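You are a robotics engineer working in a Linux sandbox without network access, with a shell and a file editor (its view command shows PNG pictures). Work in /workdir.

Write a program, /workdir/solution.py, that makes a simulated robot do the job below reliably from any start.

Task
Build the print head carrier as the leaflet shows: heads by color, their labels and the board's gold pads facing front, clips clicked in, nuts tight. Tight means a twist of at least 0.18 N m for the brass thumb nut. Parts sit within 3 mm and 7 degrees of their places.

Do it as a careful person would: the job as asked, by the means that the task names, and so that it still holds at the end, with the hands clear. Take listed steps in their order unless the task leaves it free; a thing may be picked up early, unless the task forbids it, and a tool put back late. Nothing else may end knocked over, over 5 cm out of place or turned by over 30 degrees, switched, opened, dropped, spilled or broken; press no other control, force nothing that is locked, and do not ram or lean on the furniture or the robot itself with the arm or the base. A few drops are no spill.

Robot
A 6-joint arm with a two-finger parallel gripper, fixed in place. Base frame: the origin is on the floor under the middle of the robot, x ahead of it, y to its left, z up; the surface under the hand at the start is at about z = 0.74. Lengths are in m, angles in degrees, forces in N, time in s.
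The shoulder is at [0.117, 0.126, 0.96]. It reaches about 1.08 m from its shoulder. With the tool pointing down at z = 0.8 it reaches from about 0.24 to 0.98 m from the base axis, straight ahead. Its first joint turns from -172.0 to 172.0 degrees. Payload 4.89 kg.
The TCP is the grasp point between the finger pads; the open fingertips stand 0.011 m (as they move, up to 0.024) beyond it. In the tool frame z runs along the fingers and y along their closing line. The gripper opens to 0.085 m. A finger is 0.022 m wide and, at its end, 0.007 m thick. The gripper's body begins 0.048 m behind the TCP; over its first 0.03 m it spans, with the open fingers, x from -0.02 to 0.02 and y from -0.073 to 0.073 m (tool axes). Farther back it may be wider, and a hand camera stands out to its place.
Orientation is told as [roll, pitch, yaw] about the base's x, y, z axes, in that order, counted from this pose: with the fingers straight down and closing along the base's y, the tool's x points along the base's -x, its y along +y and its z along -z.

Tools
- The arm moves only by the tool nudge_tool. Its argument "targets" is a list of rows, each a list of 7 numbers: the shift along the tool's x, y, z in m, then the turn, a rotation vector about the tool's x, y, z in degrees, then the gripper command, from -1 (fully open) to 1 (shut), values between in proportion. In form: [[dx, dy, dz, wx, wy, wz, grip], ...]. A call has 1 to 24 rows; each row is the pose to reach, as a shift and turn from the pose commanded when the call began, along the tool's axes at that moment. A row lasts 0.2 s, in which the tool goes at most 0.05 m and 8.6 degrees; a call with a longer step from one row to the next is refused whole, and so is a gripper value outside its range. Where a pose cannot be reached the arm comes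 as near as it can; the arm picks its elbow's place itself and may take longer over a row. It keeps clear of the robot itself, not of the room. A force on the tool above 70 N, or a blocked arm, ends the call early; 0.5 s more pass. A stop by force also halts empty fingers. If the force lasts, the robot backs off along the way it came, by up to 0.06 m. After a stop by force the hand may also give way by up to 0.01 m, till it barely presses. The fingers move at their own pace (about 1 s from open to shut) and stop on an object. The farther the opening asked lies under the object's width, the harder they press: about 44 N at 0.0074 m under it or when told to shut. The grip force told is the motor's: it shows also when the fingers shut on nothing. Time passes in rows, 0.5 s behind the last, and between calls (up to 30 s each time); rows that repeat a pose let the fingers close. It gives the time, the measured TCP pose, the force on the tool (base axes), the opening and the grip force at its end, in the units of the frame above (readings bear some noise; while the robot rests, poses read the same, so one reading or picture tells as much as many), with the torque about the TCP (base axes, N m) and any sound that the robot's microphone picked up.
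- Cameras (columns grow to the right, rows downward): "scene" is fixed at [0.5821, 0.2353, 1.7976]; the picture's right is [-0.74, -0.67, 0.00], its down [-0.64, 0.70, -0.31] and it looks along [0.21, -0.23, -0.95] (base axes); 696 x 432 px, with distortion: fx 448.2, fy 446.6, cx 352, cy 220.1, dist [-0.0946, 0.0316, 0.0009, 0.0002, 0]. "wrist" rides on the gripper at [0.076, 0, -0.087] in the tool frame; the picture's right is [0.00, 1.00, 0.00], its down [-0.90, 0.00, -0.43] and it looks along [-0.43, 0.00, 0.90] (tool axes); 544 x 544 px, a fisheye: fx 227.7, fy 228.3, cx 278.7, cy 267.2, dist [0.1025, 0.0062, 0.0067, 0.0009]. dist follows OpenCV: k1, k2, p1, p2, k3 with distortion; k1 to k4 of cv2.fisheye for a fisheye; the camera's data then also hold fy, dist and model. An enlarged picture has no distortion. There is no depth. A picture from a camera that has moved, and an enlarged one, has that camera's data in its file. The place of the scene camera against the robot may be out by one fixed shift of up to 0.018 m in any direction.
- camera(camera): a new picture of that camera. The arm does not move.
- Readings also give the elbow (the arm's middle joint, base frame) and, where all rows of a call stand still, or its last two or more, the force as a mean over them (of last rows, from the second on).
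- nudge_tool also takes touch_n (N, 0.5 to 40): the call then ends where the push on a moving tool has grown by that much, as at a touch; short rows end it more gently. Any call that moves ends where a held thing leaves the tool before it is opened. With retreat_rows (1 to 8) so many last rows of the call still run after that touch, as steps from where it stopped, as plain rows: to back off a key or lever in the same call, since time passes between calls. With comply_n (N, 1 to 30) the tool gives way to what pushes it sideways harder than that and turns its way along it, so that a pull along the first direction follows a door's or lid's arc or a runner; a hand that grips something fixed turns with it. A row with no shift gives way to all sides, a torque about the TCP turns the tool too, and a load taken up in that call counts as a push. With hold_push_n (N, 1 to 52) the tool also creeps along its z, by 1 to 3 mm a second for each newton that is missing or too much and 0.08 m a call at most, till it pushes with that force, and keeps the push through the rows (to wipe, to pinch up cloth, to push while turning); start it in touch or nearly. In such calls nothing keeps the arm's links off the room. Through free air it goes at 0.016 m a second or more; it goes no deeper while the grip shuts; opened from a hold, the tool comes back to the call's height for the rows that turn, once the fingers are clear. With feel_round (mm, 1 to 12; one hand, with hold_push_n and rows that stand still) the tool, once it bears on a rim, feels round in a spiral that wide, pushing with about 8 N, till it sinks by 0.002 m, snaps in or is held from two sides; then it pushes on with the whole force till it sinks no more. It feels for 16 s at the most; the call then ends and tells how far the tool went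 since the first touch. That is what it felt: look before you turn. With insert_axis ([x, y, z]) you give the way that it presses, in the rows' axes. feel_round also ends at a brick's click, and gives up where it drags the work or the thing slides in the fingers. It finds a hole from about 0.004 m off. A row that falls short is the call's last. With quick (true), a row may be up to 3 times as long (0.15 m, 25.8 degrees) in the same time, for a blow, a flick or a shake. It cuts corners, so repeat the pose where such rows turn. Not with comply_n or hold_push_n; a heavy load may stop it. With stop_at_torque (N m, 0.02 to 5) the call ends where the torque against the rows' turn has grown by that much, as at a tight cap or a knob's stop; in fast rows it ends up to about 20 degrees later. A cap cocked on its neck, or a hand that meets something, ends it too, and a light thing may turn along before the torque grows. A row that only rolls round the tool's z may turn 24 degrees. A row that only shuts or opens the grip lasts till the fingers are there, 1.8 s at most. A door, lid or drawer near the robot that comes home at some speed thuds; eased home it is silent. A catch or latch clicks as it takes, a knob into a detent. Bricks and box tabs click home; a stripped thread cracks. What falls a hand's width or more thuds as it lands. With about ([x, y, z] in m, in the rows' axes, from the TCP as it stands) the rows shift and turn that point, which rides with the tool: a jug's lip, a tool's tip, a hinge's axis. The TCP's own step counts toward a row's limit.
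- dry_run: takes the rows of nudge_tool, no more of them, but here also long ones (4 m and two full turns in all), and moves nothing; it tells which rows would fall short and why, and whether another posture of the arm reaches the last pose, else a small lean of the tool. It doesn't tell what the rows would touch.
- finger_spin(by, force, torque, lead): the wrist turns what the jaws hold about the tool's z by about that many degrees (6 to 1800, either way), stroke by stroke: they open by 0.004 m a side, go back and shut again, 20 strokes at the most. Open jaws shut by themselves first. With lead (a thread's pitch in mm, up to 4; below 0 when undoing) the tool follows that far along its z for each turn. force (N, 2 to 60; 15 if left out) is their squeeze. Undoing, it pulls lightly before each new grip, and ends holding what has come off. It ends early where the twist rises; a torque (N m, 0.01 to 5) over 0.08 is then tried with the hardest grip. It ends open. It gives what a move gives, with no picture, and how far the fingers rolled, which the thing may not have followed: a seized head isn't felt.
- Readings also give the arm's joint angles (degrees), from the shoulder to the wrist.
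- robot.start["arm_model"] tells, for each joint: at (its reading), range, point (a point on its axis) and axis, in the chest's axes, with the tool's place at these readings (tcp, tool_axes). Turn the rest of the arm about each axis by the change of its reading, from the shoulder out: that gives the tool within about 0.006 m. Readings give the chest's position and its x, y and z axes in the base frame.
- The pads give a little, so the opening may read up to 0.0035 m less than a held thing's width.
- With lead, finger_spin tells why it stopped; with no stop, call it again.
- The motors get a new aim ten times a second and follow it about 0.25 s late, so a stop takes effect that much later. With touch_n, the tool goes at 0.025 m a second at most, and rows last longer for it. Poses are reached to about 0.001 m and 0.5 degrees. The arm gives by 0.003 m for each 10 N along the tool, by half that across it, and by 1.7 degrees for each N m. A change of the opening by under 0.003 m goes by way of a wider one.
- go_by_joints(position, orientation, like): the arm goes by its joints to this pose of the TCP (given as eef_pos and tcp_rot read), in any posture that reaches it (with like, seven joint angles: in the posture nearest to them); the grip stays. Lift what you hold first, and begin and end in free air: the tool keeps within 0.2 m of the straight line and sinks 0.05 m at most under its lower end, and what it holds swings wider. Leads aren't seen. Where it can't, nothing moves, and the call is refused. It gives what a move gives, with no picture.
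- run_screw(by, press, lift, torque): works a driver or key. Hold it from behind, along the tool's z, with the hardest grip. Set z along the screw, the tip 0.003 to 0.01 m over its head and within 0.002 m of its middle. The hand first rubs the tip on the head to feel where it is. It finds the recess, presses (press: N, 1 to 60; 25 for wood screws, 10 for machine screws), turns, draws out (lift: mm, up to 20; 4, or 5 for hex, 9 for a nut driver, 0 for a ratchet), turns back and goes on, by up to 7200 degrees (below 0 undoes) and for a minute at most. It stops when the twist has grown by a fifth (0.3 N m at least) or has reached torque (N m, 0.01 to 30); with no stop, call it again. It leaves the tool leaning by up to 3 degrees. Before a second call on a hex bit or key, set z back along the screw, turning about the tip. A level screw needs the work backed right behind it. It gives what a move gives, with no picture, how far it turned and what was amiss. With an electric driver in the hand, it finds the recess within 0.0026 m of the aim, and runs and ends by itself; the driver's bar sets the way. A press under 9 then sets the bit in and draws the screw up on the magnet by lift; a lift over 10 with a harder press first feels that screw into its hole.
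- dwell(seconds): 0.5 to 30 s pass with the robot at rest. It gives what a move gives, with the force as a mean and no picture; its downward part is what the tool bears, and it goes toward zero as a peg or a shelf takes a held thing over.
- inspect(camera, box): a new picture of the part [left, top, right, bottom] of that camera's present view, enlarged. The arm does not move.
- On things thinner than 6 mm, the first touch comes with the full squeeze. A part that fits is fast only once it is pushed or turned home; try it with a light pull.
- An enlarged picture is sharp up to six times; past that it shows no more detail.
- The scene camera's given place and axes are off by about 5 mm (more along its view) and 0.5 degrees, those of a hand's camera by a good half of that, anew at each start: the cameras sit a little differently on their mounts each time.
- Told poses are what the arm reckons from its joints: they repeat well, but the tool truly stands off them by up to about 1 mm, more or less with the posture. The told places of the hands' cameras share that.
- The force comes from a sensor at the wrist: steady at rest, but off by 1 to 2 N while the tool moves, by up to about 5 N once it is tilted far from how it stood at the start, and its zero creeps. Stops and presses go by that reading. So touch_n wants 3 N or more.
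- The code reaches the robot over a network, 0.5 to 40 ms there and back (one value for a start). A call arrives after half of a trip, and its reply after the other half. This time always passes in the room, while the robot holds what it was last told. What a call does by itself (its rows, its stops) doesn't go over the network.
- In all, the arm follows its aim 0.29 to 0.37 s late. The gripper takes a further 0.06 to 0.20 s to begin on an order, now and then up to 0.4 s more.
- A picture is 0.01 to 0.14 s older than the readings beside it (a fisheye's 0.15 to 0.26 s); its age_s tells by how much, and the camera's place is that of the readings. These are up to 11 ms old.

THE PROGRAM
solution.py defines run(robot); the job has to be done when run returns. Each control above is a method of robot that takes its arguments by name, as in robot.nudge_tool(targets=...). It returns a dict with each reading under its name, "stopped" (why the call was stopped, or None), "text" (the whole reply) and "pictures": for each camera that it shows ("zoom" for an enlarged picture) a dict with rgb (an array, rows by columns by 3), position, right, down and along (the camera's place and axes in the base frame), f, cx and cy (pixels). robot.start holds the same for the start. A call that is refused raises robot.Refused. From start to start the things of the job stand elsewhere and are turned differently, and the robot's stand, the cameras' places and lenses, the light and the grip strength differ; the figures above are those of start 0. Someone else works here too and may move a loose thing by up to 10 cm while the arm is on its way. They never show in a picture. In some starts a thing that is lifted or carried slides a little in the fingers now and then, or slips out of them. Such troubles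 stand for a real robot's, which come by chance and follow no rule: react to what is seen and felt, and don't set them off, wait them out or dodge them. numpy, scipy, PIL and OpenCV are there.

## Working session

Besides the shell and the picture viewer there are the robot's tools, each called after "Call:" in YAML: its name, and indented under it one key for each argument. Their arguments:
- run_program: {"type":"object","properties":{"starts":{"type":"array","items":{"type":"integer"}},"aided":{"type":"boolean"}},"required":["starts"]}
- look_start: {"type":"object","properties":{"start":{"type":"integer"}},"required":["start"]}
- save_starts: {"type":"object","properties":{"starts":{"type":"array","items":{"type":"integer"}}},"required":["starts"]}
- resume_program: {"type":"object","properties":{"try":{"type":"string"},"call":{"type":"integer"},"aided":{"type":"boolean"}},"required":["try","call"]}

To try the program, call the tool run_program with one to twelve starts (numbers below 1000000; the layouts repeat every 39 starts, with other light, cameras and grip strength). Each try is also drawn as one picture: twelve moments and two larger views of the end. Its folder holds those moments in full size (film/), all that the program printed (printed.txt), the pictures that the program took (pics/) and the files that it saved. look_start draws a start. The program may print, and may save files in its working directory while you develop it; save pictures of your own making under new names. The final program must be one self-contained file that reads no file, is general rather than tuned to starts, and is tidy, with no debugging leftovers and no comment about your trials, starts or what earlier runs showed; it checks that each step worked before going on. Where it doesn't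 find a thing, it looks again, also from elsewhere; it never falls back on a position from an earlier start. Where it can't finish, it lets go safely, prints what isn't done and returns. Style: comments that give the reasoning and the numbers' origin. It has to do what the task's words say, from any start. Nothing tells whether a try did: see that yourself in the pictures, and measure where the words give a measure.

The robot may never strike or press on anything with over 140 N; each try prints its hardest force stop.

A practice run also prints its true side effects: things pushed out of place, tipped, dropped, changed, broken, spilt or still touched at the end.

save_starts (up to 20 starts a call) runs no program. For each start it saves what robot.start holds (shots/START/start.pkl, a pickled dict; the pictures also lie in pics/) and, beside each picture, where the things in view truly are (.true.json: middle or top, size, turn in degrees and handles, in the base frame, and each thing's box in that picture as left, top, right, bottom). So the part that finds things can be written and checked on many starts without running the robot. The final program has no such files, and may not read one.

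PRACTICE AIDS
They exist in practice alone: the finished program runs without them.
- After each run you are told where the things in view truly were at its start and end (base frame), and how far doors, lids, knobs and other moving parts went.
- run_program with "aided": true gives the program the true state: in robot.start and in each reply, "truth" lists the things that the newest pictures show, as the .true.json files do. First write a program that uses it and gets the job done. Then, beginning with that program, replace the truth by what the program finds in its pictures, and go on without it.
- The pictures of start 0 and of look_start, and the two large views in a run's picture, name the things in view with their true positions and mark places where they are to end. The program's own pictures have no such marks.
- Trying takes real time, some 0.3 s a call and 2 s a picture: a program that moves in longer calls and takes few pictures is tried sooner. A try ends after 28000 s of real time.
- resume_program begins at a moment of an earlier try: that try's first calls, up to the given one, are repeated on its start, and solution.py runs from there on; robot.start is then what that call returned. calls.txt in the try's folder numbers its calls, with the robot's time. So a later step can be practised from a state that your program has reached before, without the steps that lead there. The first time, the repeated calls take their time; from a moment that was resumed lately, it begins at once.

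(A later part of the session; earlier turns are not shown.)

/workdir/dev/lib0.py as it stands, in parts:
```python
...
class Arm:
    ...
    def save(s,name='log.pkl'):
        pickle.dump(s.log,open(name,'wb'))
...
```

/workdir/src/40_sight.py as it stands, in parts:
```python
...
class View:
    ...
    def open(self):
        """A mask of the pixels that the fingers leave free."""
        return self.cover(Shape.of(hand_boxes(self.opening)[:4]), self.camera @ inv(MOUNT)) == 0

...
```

View /workdir/runs/038_start28/film.png

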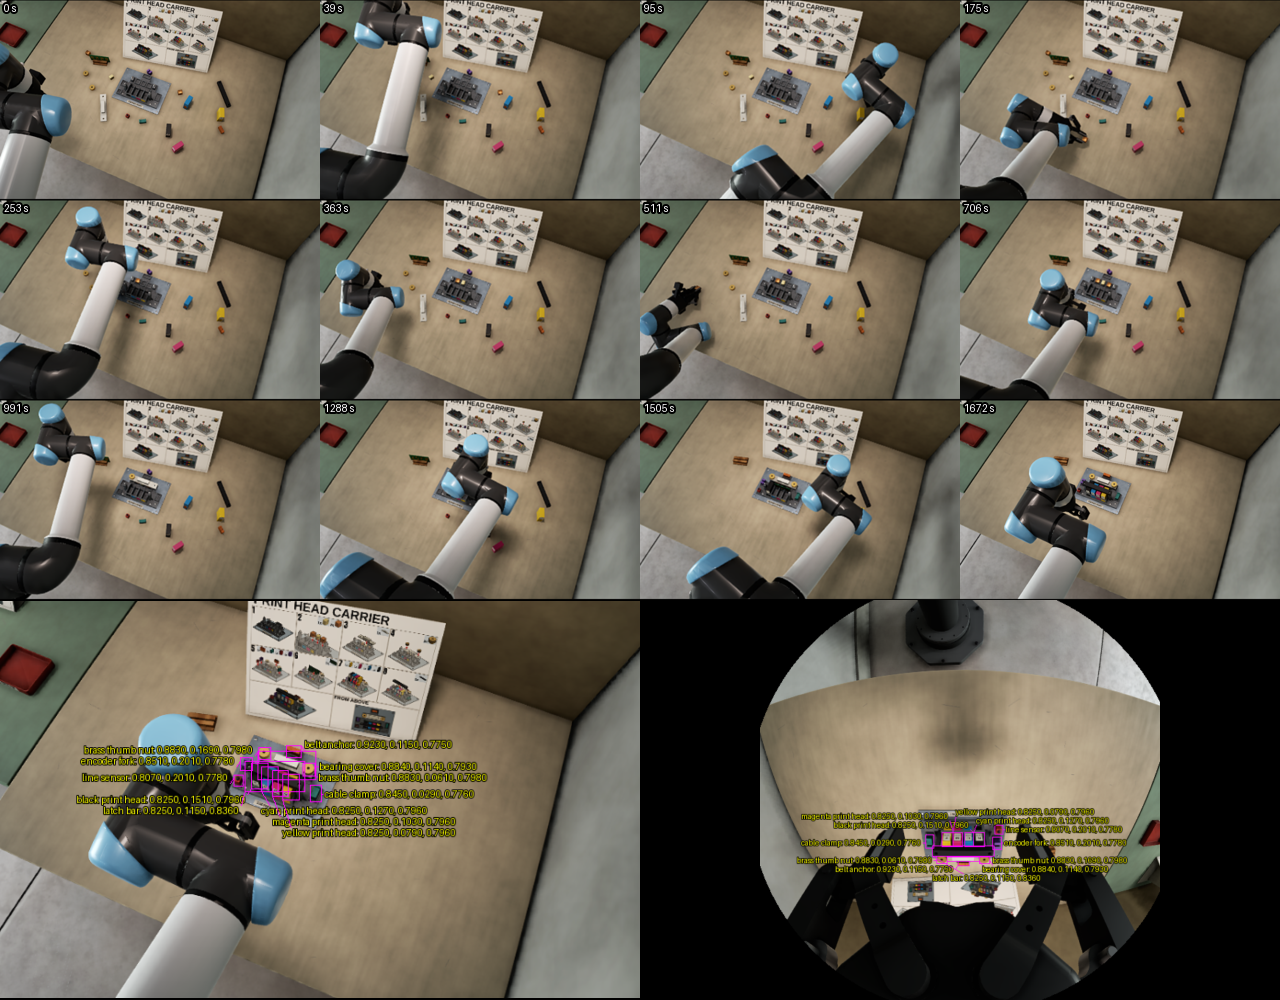

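```bash
cd /workdir; sed -n 1,60p solution.py; grep -n "sensor" solution.py; grep -n "def tighten" -A60 solution.py; ls runs/038_start27/pics | head -5; ls runs/038_start27/pics | wc -l; ls runs/038_start27/film
```

```text
"""Builds the print head carrier as its leaflet shows.

The hand camera finds the carrier and the loose parts by their colours, and measures them by fitting
their shapes to the edges in enlarged pictures. Then, in the leaflet's order, each part is

1. looked at close up, to tell its front from its back and its top from its underside;
2. taken by a grasp that also has room at its seat, or else first moved to a better place;
3. measured in the fingers, as is its seat from just above;
4. lowered by touch, and clicked in or spun tight;
5. counted as fitted only if its depth, its click or its twist bears that out.

A part that slips out is looked for, set upright if need be, and taken anew.
"""

import itertools
from functools import cached_property
from operator import itemgetter

import cv2
import numpy as np
from scipy.ndimage import gaussian_filter1d, map_coordinates
from scipy.spatial.transform import Rotation

# ---------------------------------------------------------------------------
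# Geometry. Lengths are in mm, angles in degrees, poses are 4 x 4 matrices.
# ---------------------------------------------------------------------------

X, Y, Z = np.eye(3)
TABLE = 740.0  # height of the bench top, from the task


def pose(axes=np.eye(3), place=(0, 0, 0)):
    result = np.eye(4)
    result[:3, :3], result[:3, 3] = axes, place
    return result


def shift(*place):
    return pose(place=np.ravel(place))


def turn(axis, angle):
    return pose(Rotation.from_rotvec(axis * float(angle), degrees=True).as_matrix())


def twist(six):
    """The pose given by a shift and a rotation vector."""
    return pose(Rotation.from_rotvec(six[3:], degrees=True).as_matrix(), six[:3])


def untwist(frame):
    return np.r_[frame[:3, 3], Rotation.from_matrix(frame[:3, :3]).as_rotvec(degrees=True)]


def inv(frame):
    return pose(frame[:3, :3].T, -frame[:3, :3].T @ frame[:3, 3])


def moved(frame, points):
    return np.asarray(points, float) @ frame[:3, :3].T + frame[:3, 3]
392:SENSOR = Kind("line sensor", "red",
1697:        The force sensor is off by up to 2 N in motion, so no touch is set below 4 N.
2029:    def tighten(self):
2030-        """Spins the nut down its stud; tells whether the twist rose past the 0.18 N m asked for."""
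2031-        turned = 0.0
2032-        for _ in range(8):  # a call ends after 20 strokes, which make under three turns
2033-            reply = self.hand.note(self.robot.finger_spin(by=1800, lead=1.0, torque=0.2))
2034-            turned += reply["fingers rolled"]
2035-            # A twist that rises well before the thread's end is a snag, not the seat.
2036-            if "rose to the torque" in (reply["stopped"] or "") and turned > 0.8 * 360 * THREAD:
2037-                # Some more for a margin; a weak grip slips before that, which does no harm.
2038-                self.hand.note(self.robot.finger_spin(by=240, lead=1.0, torque=0.3))
2039-                return True
2040-        return False
2041-
2042-    def insert(self, seat, goal, offsets):
2043-        """Brings the held part home and lets go of it; tells whether it went in."""
2044-        load = self.load
2045-
2046-        def approach():
2047-            return self.plan.way_up(goal @ inv(load.held), load.hanging, seat.entry + 4)
2048-
2049-        self.travel(self.plan.backdrop(approach()[1], load))
2050-        self.look_in_hand(standing=False)
2051-        low, high = approach()
2052-        self.travel(high)
2053-        self.feel_to(low)
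2054-        self.hand.heard = ""
2055-        tool = self.find_way_in(seat, self.sight_seat(goal), offsets)
2056-        if tool is None:
2057-            self.rise(seat.entry)
2058-            return False
2059-        if seat.clicks and not self.click_in(tool):
2060-            self.rise(seat.entry + 4)
2061-            self.put_aside()
2062-            if load.kind is LATCH and self.bench.upset:
2063-                self.top = -Z  # it may have landed upside down
2064-            raise Setback(f"the {load.kind.name} didn't click in")
2065-        tight = seat.kind is not NUT or self.tighten()
2066-        self.let_go(12 if seat.kind is NUT else 6)
2067-        if not tight:
2068-            raise Impasse("the nut didn't tighten")
2069-        self.bench.fitted.append(seat)
2070-        return True
2071-
2072-    def fit(self, seat):
2073-        """Fits a part to this seat; after a setback it clears up and begins anew."""
2074-        for _ in range(15):
2075-            try:
2076-                if self.load:
2077-                    self.put_aside()
2078-                    if self.slipped and not self.fallen:  # what fell last may lie in the seat
2079-                        self.fallen = self.slipped, moved(self.bench.carrier, seat.frame[:3, 3])
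2080-                if self.fallen:
2081-                    (kind, place), self.fallen = self.fallen, None
2082-                    if not self.look_round(kind, place):
2083-                        self.search(kind)
2084-                goal = self.take(seat)
2085-                # A part that doesn't go in may have slid in the fingers: measure it once more.
2086-                if self.insert(seat, goal, SEARCH[:9]) or self.insert(seat, goal, SEARCH):
2087-                    return
2088-                raise Setback(f"the {seat.kind.name} didn't go in")
2089-            except Setback as setback:
000_scene.json
000_scene.png
000_wrist.json
000_wrist.png
002_zoom.json
222
00_0s.png
01_39s.png
02_99s.png
03_150s.png
04_210s.png
05_302s.png
06_380s.png
07_635s.png
08_942s.png
09_1167s.png
10_1375s.png
11_1528s.png
```

```bash
cd /workdir; for s in 23 27 28; do echo == $s; grep -n finger_spin runs/038_start$s/calls.txt; done; grep -c . runs/038_start2*/printed.txt; cat runs/037_start20/printed.txt runs/037_start21/printed.txt
```

```text
== 23
132:132 341.2 s finger_spin
133:133 404.2 s finger_spin
134:134 440.7 s finger_spin
135:135 453.0 s finger_spin
170:170 590.5 s finger_spin
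171:171 654.8 s finger_spin
172:172 691.6 s finger_spin
173:173 704.3 s finger_spin
== 27
196:196 499.9 s finger_spin
197:197 562.1 s finger_spin
198:198 598.0 s finger_spin
199:199 634.5 s finger_spin
253:253 815.8 s finger_spin
254:254 878.6 s finger_spin
255:255 914.3 s finger_spin
256:256 941.9 s finger_spin
== 28
321:321 873.0 s finger_spin
322:322 937.6 s finger_spin
323:323 963.5 s finger_spin
324:324 976.6 s finger_spin
347:347 1090.7 s finger_spin
348:348 1157.8 s finger_spin
349:349 1195.4 s finger_spin
350:350 1208.6 s finger_spin
runs/038_start22/printed.txt:1
runs/038_start23/printed.txt:2
runs/038_start24/printed.txt:2
runs/038_start25/printed.txt:1
runs/038_start26/printed.txt:1
runs/038_start27/printed.txt:8
runs/038_start28/printed.txt:7
runs/038_start29/printed.txt:1
Trying again: the fingers missed the oil felt.
Trying again: the brass thumb nut slipped out of the fingers.
Trying again: the brass thumb nut slipped out of the fingers.
Trying again: the belt anchor slipped out of the fingers.
Trying again: the latch bar slipped out of the fingers.
All parts are fitted.
Trying again: the rod bearing slipped out of the fingers.
Trying again: the bearing cover slipped out of the fingers.
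Trying again: the brass thumb nut slipped out of the fingers.
Trying again: the latch bar slipped out of the fingers.
All parts are fitted.
```

```bash
cd /workdir; sed -n 385,400p solution.py; ls runs/038_start27/pics | grep png | tr '\n' ' '; echo; ls runs/038_start23/pics | grep png | tr '\n' ' '; echo; ls runs/038_start28/pics | grep png | tr '\n' ' '
```

```text
           centred(25.6, 25.6, 6, 16), (7, 3), tuple(range(0, 360, 30)), nut_faces(Shape()))
ANCHOR = Kind("belt anchor", "orange", Shape(3).box(*centred(32, 12, 0, 21)), centred(32, 12, 0, 21), (10.5, 3),
              marks=patches(*(centred(1.6, 8, 21.8, 21.8, (3.2 * k, 0)) for k in range(-3, 4))))  # ribs
for lying in ANCHOR.rests[1:-1]:  # seen from the side, the ribs fray the edges of its top
    lying.shape = Shape(3).box(*ANCHOR.hold, top=False).done()
CLAMP = pronged_clip("cable clamp", "teal", 14, 30, 18, 24, 4)
FORK = pronged_clip("encoder fork", "purple", 16, 22, 17, 27, 8)
SENSOR = Kind("line sensor", "red",
              Shape(3).box(*centred(14, 14, 0, 24), radius=0.8).block(*centred(6, 6, 24, 27.5)),
              centred(14, 14, 0, 24), (10.5, 3), (0, 90, 180, 270), Shape().circle(24 * Z, Z, 5))  # its lens
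BOARD = Kind("contact board", "green", Shape(5).box(*centred(96, 2, 0, 46), radius=0.3),
             centred(96, 2, 0, 46), (33, 30), (0,),
             patches(*(centred(4, 0, z - 2.5, z + 2.5, (x + dx, -1.2))  # pads in front, chips behind
                       for x in PATCHES.values() for dx in (-3.5, 3.5) for z in (25, 33)),
                     *(centred(14, 0, 31, 41, (x, 2.5)) for x in (-22, 22))))
HEADS = [print_head(colour) for colour in PATCHES]
000_scene.png 000_wrist.png 002_zoom.png 005_zoom.png 007_zoom.png 010_zoom.png 012_zoom.png 015_zoom.png 017_zoom.png 021_zoom.png 023_zoom.png 026_zoom.png 028_zoom.png 030_zoom.png 033_zoom.png 035_zoom.png 037_zoom.png 040_zoom.png 043_zoom.png 050_zoom.png 056_zoom.png 060_zoom.png 069_zoom.png 070_zoom.png 073_zoom.png 079_zoom.png 084_zoom.png 087_zoom.png 096_zoom.png 102_zoom.png 108_zoom.png 112_zoom.png 120_zoom.png 126_zoom.png 132_zoom.png 136_zoom.png 143_zoom.png 149_zoom.png 158_zoom.png 160_zoom.png 166_zoom.png 174_zoom.png 176_zoom.png 179_zoom.png 181_zoom.png 183_zoom.png 190_zoom.png 204_zoom.png 214_zoom.png 219_zoom.png 224_zoom.png 227_zoom.png 244_zoom.png 249_zoom.png 258_zoom.png 260_zoom.png 266_zoom.png 271_zoom.png 274_zoom.png 276_zoom.png 282_zoom.png 287_zoom.png 291_zoom.png 307_zoom.png 312_zoom.png 317_zoom.png 320_zoom.png 329_zoom.png 334_zoom.png 338_zoom.png 341_zoom.png 349_zoom.png 356_zoom.png 361_zoom.png 364_zoom.png 372_zoom.png 377_zoom.png 383_zoom.png 386_zoom.png 394_zoom.png 399_zoom.png 406_zoom.png 408_zoom.png 410_zoom.png 413_zoom.png 428_zoom.png 430_zoom.png 438_zoom.png 455_zoom.png 458_zoom.png 466_zoom.png 469_zoom.png 474_zoom.png 479_zoom.png 482_zoom.png 491_zoom.png 496_zoom.png 501_zoom.png 504_zoom.png 513_zoom.png 518_zoom.png 522_zoom.png 525_zoom.png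 534_zoom.png 540_zoom.png 544_zoom.png 547_zoom.png 556_zoom.png 561_zoom.png 565_zoom.png 568_zoom.png 
000_scene.png 000_wrist.png 002_zoom.png 005_zoom.png 007_zoom.png 010_zoom.png 012_zoom.png 015_zoom.png 017_zoom.png 021_zoom.png 023_zoom.png 026_zoom.png 028_zoom.png 030_zoom.png 033_zoom.png 035_zoom.png 037_zoom.png 040_zoom.png 043_zoom.png 049_zoom.png 054_zoom.png 058_zoom.png 067_zoom.png 074_zoom.png 080_zoom.png 084_zoom.png 092_zoom.png 099_zoom.png 105_zoom.png 108_zoom.png 116_zoom.png 124_zoom.png 130_zoom.png 133_zoom.png 141_zoom.png 147_zoom.png 152_zoom.png 155_zoom.png 171_zoom.png 177_zoom.png 182_zoom.png 184_zoom.png 190_zoom.png 195_zoom.png 199_zoom.png 215_zoom.png 220_zoom.png 232_zoom.png 238_zoom.png 243_zoom.png 246_zoom.png 254_zoom.png 260_zoom.png 264_zoom.png 267_zoom.png 275_zoom.png 281_zoom.png 286_zoom.png 289_zoom.png 297_zoom.png 303_zoom.png 308_zoom.png 311_zoom.png 319_zoom.png 326_zoom.png 331_zoom.png 334_zoom.png 342_zoom.png 347_zoom.png 352_zoom.png 355_zoom.png 364_zoom.png 369_zoom.png 374_zoom.png 377_zoom.png 386_zoom.png 391_zoom.png 395_zoom.png 398_zoom.png 408_zoom.png 413_zoom.png 417_zoom.png 420_zoom.png 429_zoom.png 436_zoom.png 441_zoom.png 444_zoom.png 
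000_scene.png 000_wrist.png 002_zoom.png 004_zoom.png 007_zoom.png 009_zoom.png 012_zoom.png 014_zoom.png 017_zoom.png 021_zoom.png 023_zoom.png 026_zoom.png 028_zoom.png 030_zoom.png 033_zoom.png 035_zoom.png 037_zoom.png 040_zoom.png 043_zoom.png 049_zoom.png 057_zoom.png 060_zoom.png 067_zoom.png 082_zoom.png 089_zoom.png 102_zoom.png 108_zoom.png 113_zoom.png 117_zoom.png 124_zoom.png 130_zoom.png 137_zoom.png 140_zoom.png 146_zoom.png 151_zoom.png 155_zoom.png 165_zoom.png 171_zoom.png 183_zoom.png 189_zoom.png 196_zoom.png 199_zoom.png 201_zoom.png 207_zoom.png 220_zoom.png 227_zoom.png 240_zoom.png 245_zoom.png 253_zoom.png 255_zoom.png 262_zoom.png 275_zoom.png 280_zoom.png 286_zoom.png 289_zoom.png 296_zoom.png 302_zoom.png 306_zoom.png 313_zoom.png 315_zoom.png 321_zoom.png 326_zoom.png 329_zoom.png 336_zoom.png 342_zoom.png 347_zoom.png 349_zoom.png 354_zoom.png 359_zoom.png 362_zoom.png 377_zoom.png 383_zoom.png 388_zoom.png 391_zoom.png 406_zoom.png 412_zoom.png 417_zoom.png 420_zoom.png 428_zoom.png 433_zoom.png 437_zoom.png 441_zoom.png 449_zoom.png 454_zoom.png 458_zoom.png 461_zoom.png 469_zoom.png 475_zoom.png 479_zoom.png 482_zoom.png 490_zoom.png 496_zoom.png 501_zoom.png 504_zoom.png 515_zoom.png 521_zoom.png 525_zoom.png 528_zoom.png 537_zoom.png 542_zoom.png 548_zoom.png 551_zoom.png 560_zoom.png 565_zoom.png 569_zoom.png 572_zoom.png 581_zoom.png 587_zoom.png 591_zoom.png 594_zoom.png 603_zoom.png 608_zoom.png 613_zoom.png 616_zoom.png 
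```

```bash
cd /workdir; python3 - <<'E'
from PIL import Image, ImageDraw
sets={23:[124,130,133,141],27:[126,132,136,143],28:[302,306,313,315,321,326,329,336]}
tiles=[]
for s,ns in sets.items():
    for n in ns:
        im=Image.open(f'runs/038_start{s}/pics/{n:03d}_zoom.png').convert('RGB')
        im.thumbnail((380,380))
        t=Image.new('RGB',(380,380)); t.paste(im,(0,0)); ImageDraw.Draw(t).text((5,5),f'{s}:{n}',fill='yellow'); tiles.append(t)
W=4;H=(len(tiles)+3)//4
o=Image.new('RGB',(380*W,380*H))
for i,t in enumerate(tiles): o.paste(t,(380*(i%W),380*(i//W)))
o.save('dev/check_hidden.png')
E
```

```text
(no output)
```

View /workdir/dev/check_hidden.png

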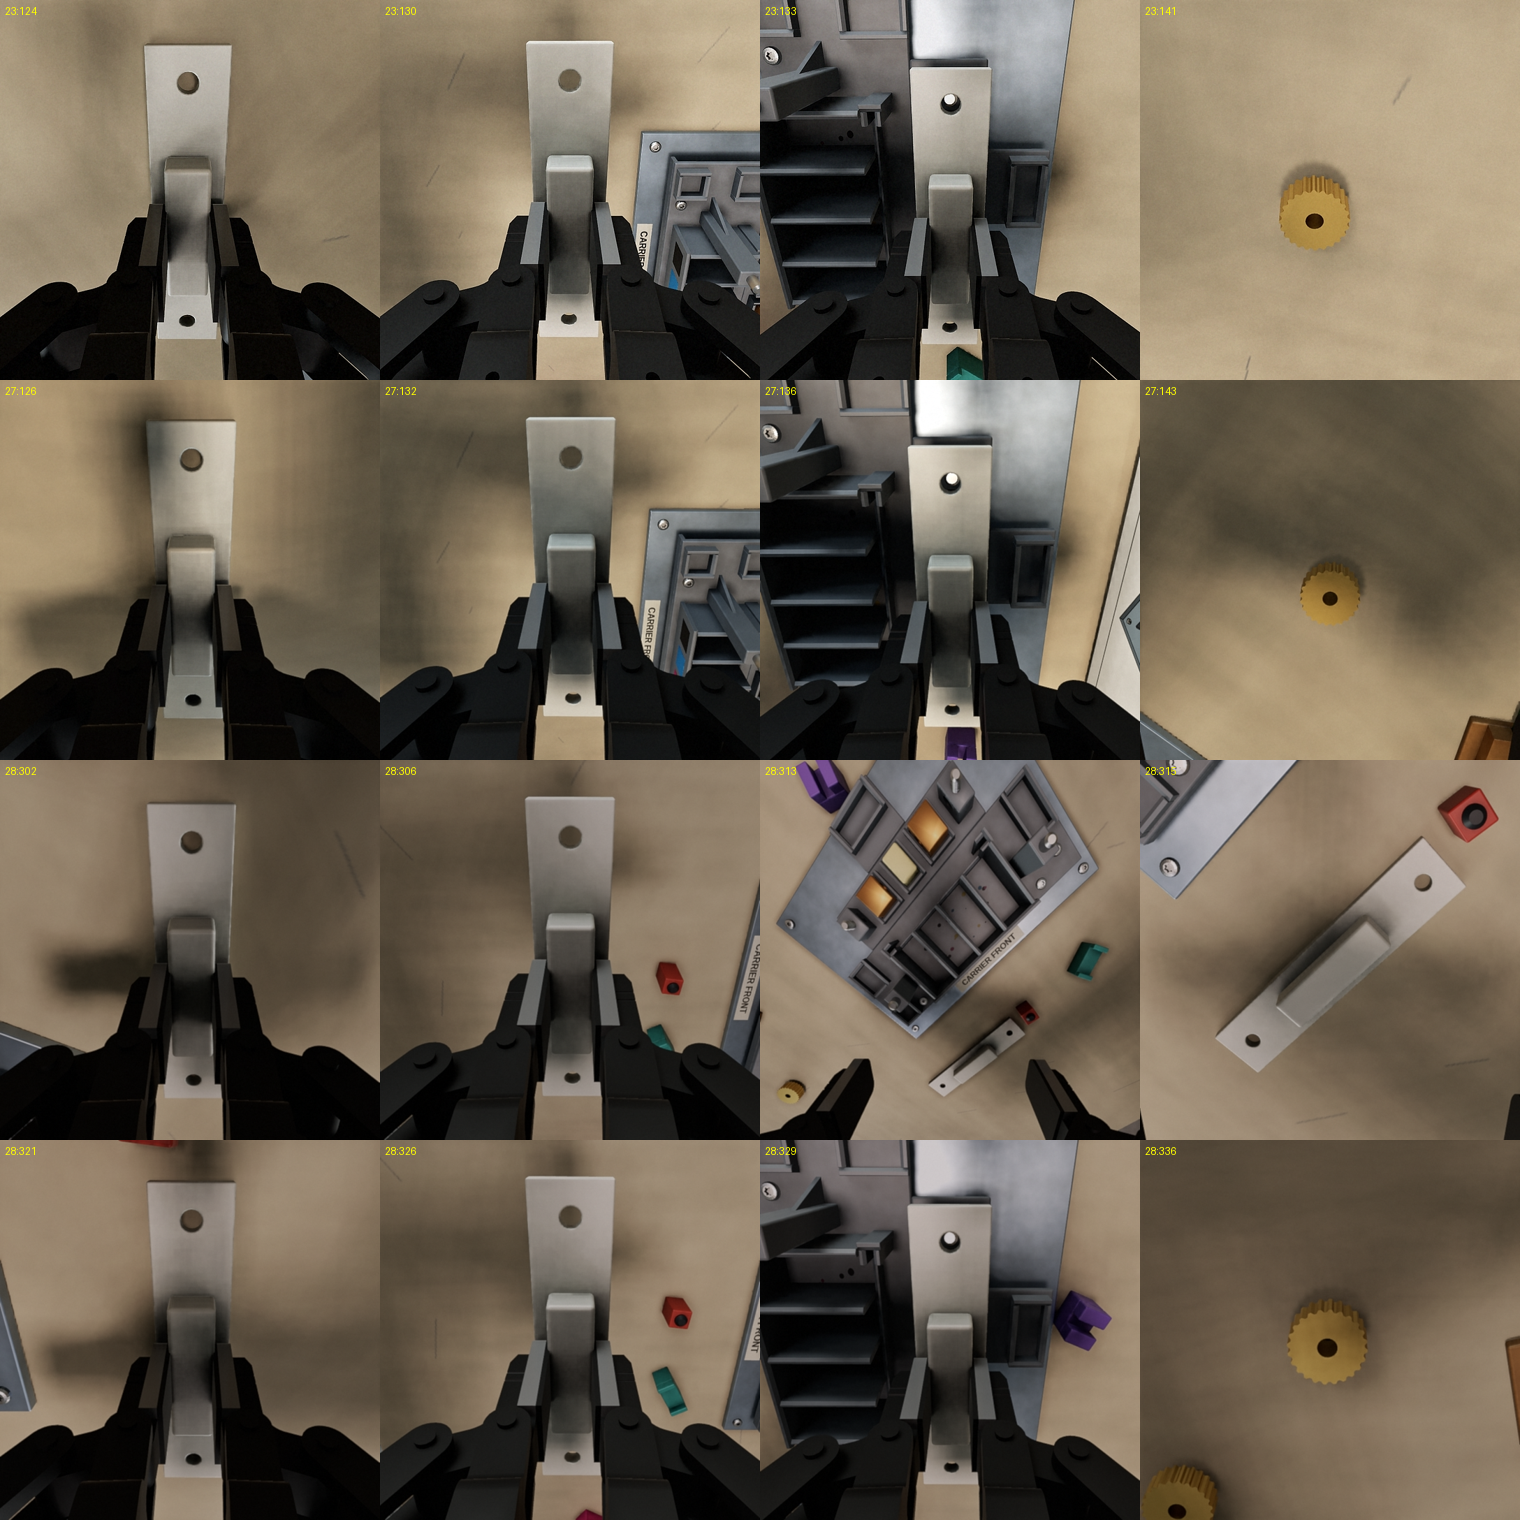

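```bash
cd /workdir; ls runs/038_start23/film; python3 - <<'E'
from PIL import Image, ImageDraw
import glob
tiles=[]
for s,ns in {23:[58,84,108],27:[60,87,112]}.items():
    for n in ns:
        im=Image.open(f'runs/038_start{s}/pics/{n:03d}_zoom.png').convert('RGB')
        im.thumbnail((400,400))
        t=Image.new('RGB',(400,400)); t.paste(im,(0,0)); ImageDraw.Draw(t).text((5,5),f'{s}:{n}',fill='yellow'); tiles.append(t)
W=3;H=2
o=Image.new('RGB',(400*W,400*H))
for i,t in enumerate(tiles): o.paste(t,(400*(i%W),400*(i//W)))
o.save('dev/check_hidden2.png')
E
```

```text
00_0s.png
01_28s.png
02_67s.png
03_112s.png
04_146s.png
05_186s.png
06_236s.png
07_404s.png
08_519s.png
09_811s.png
10_1000s.png
11_1210s.png
```

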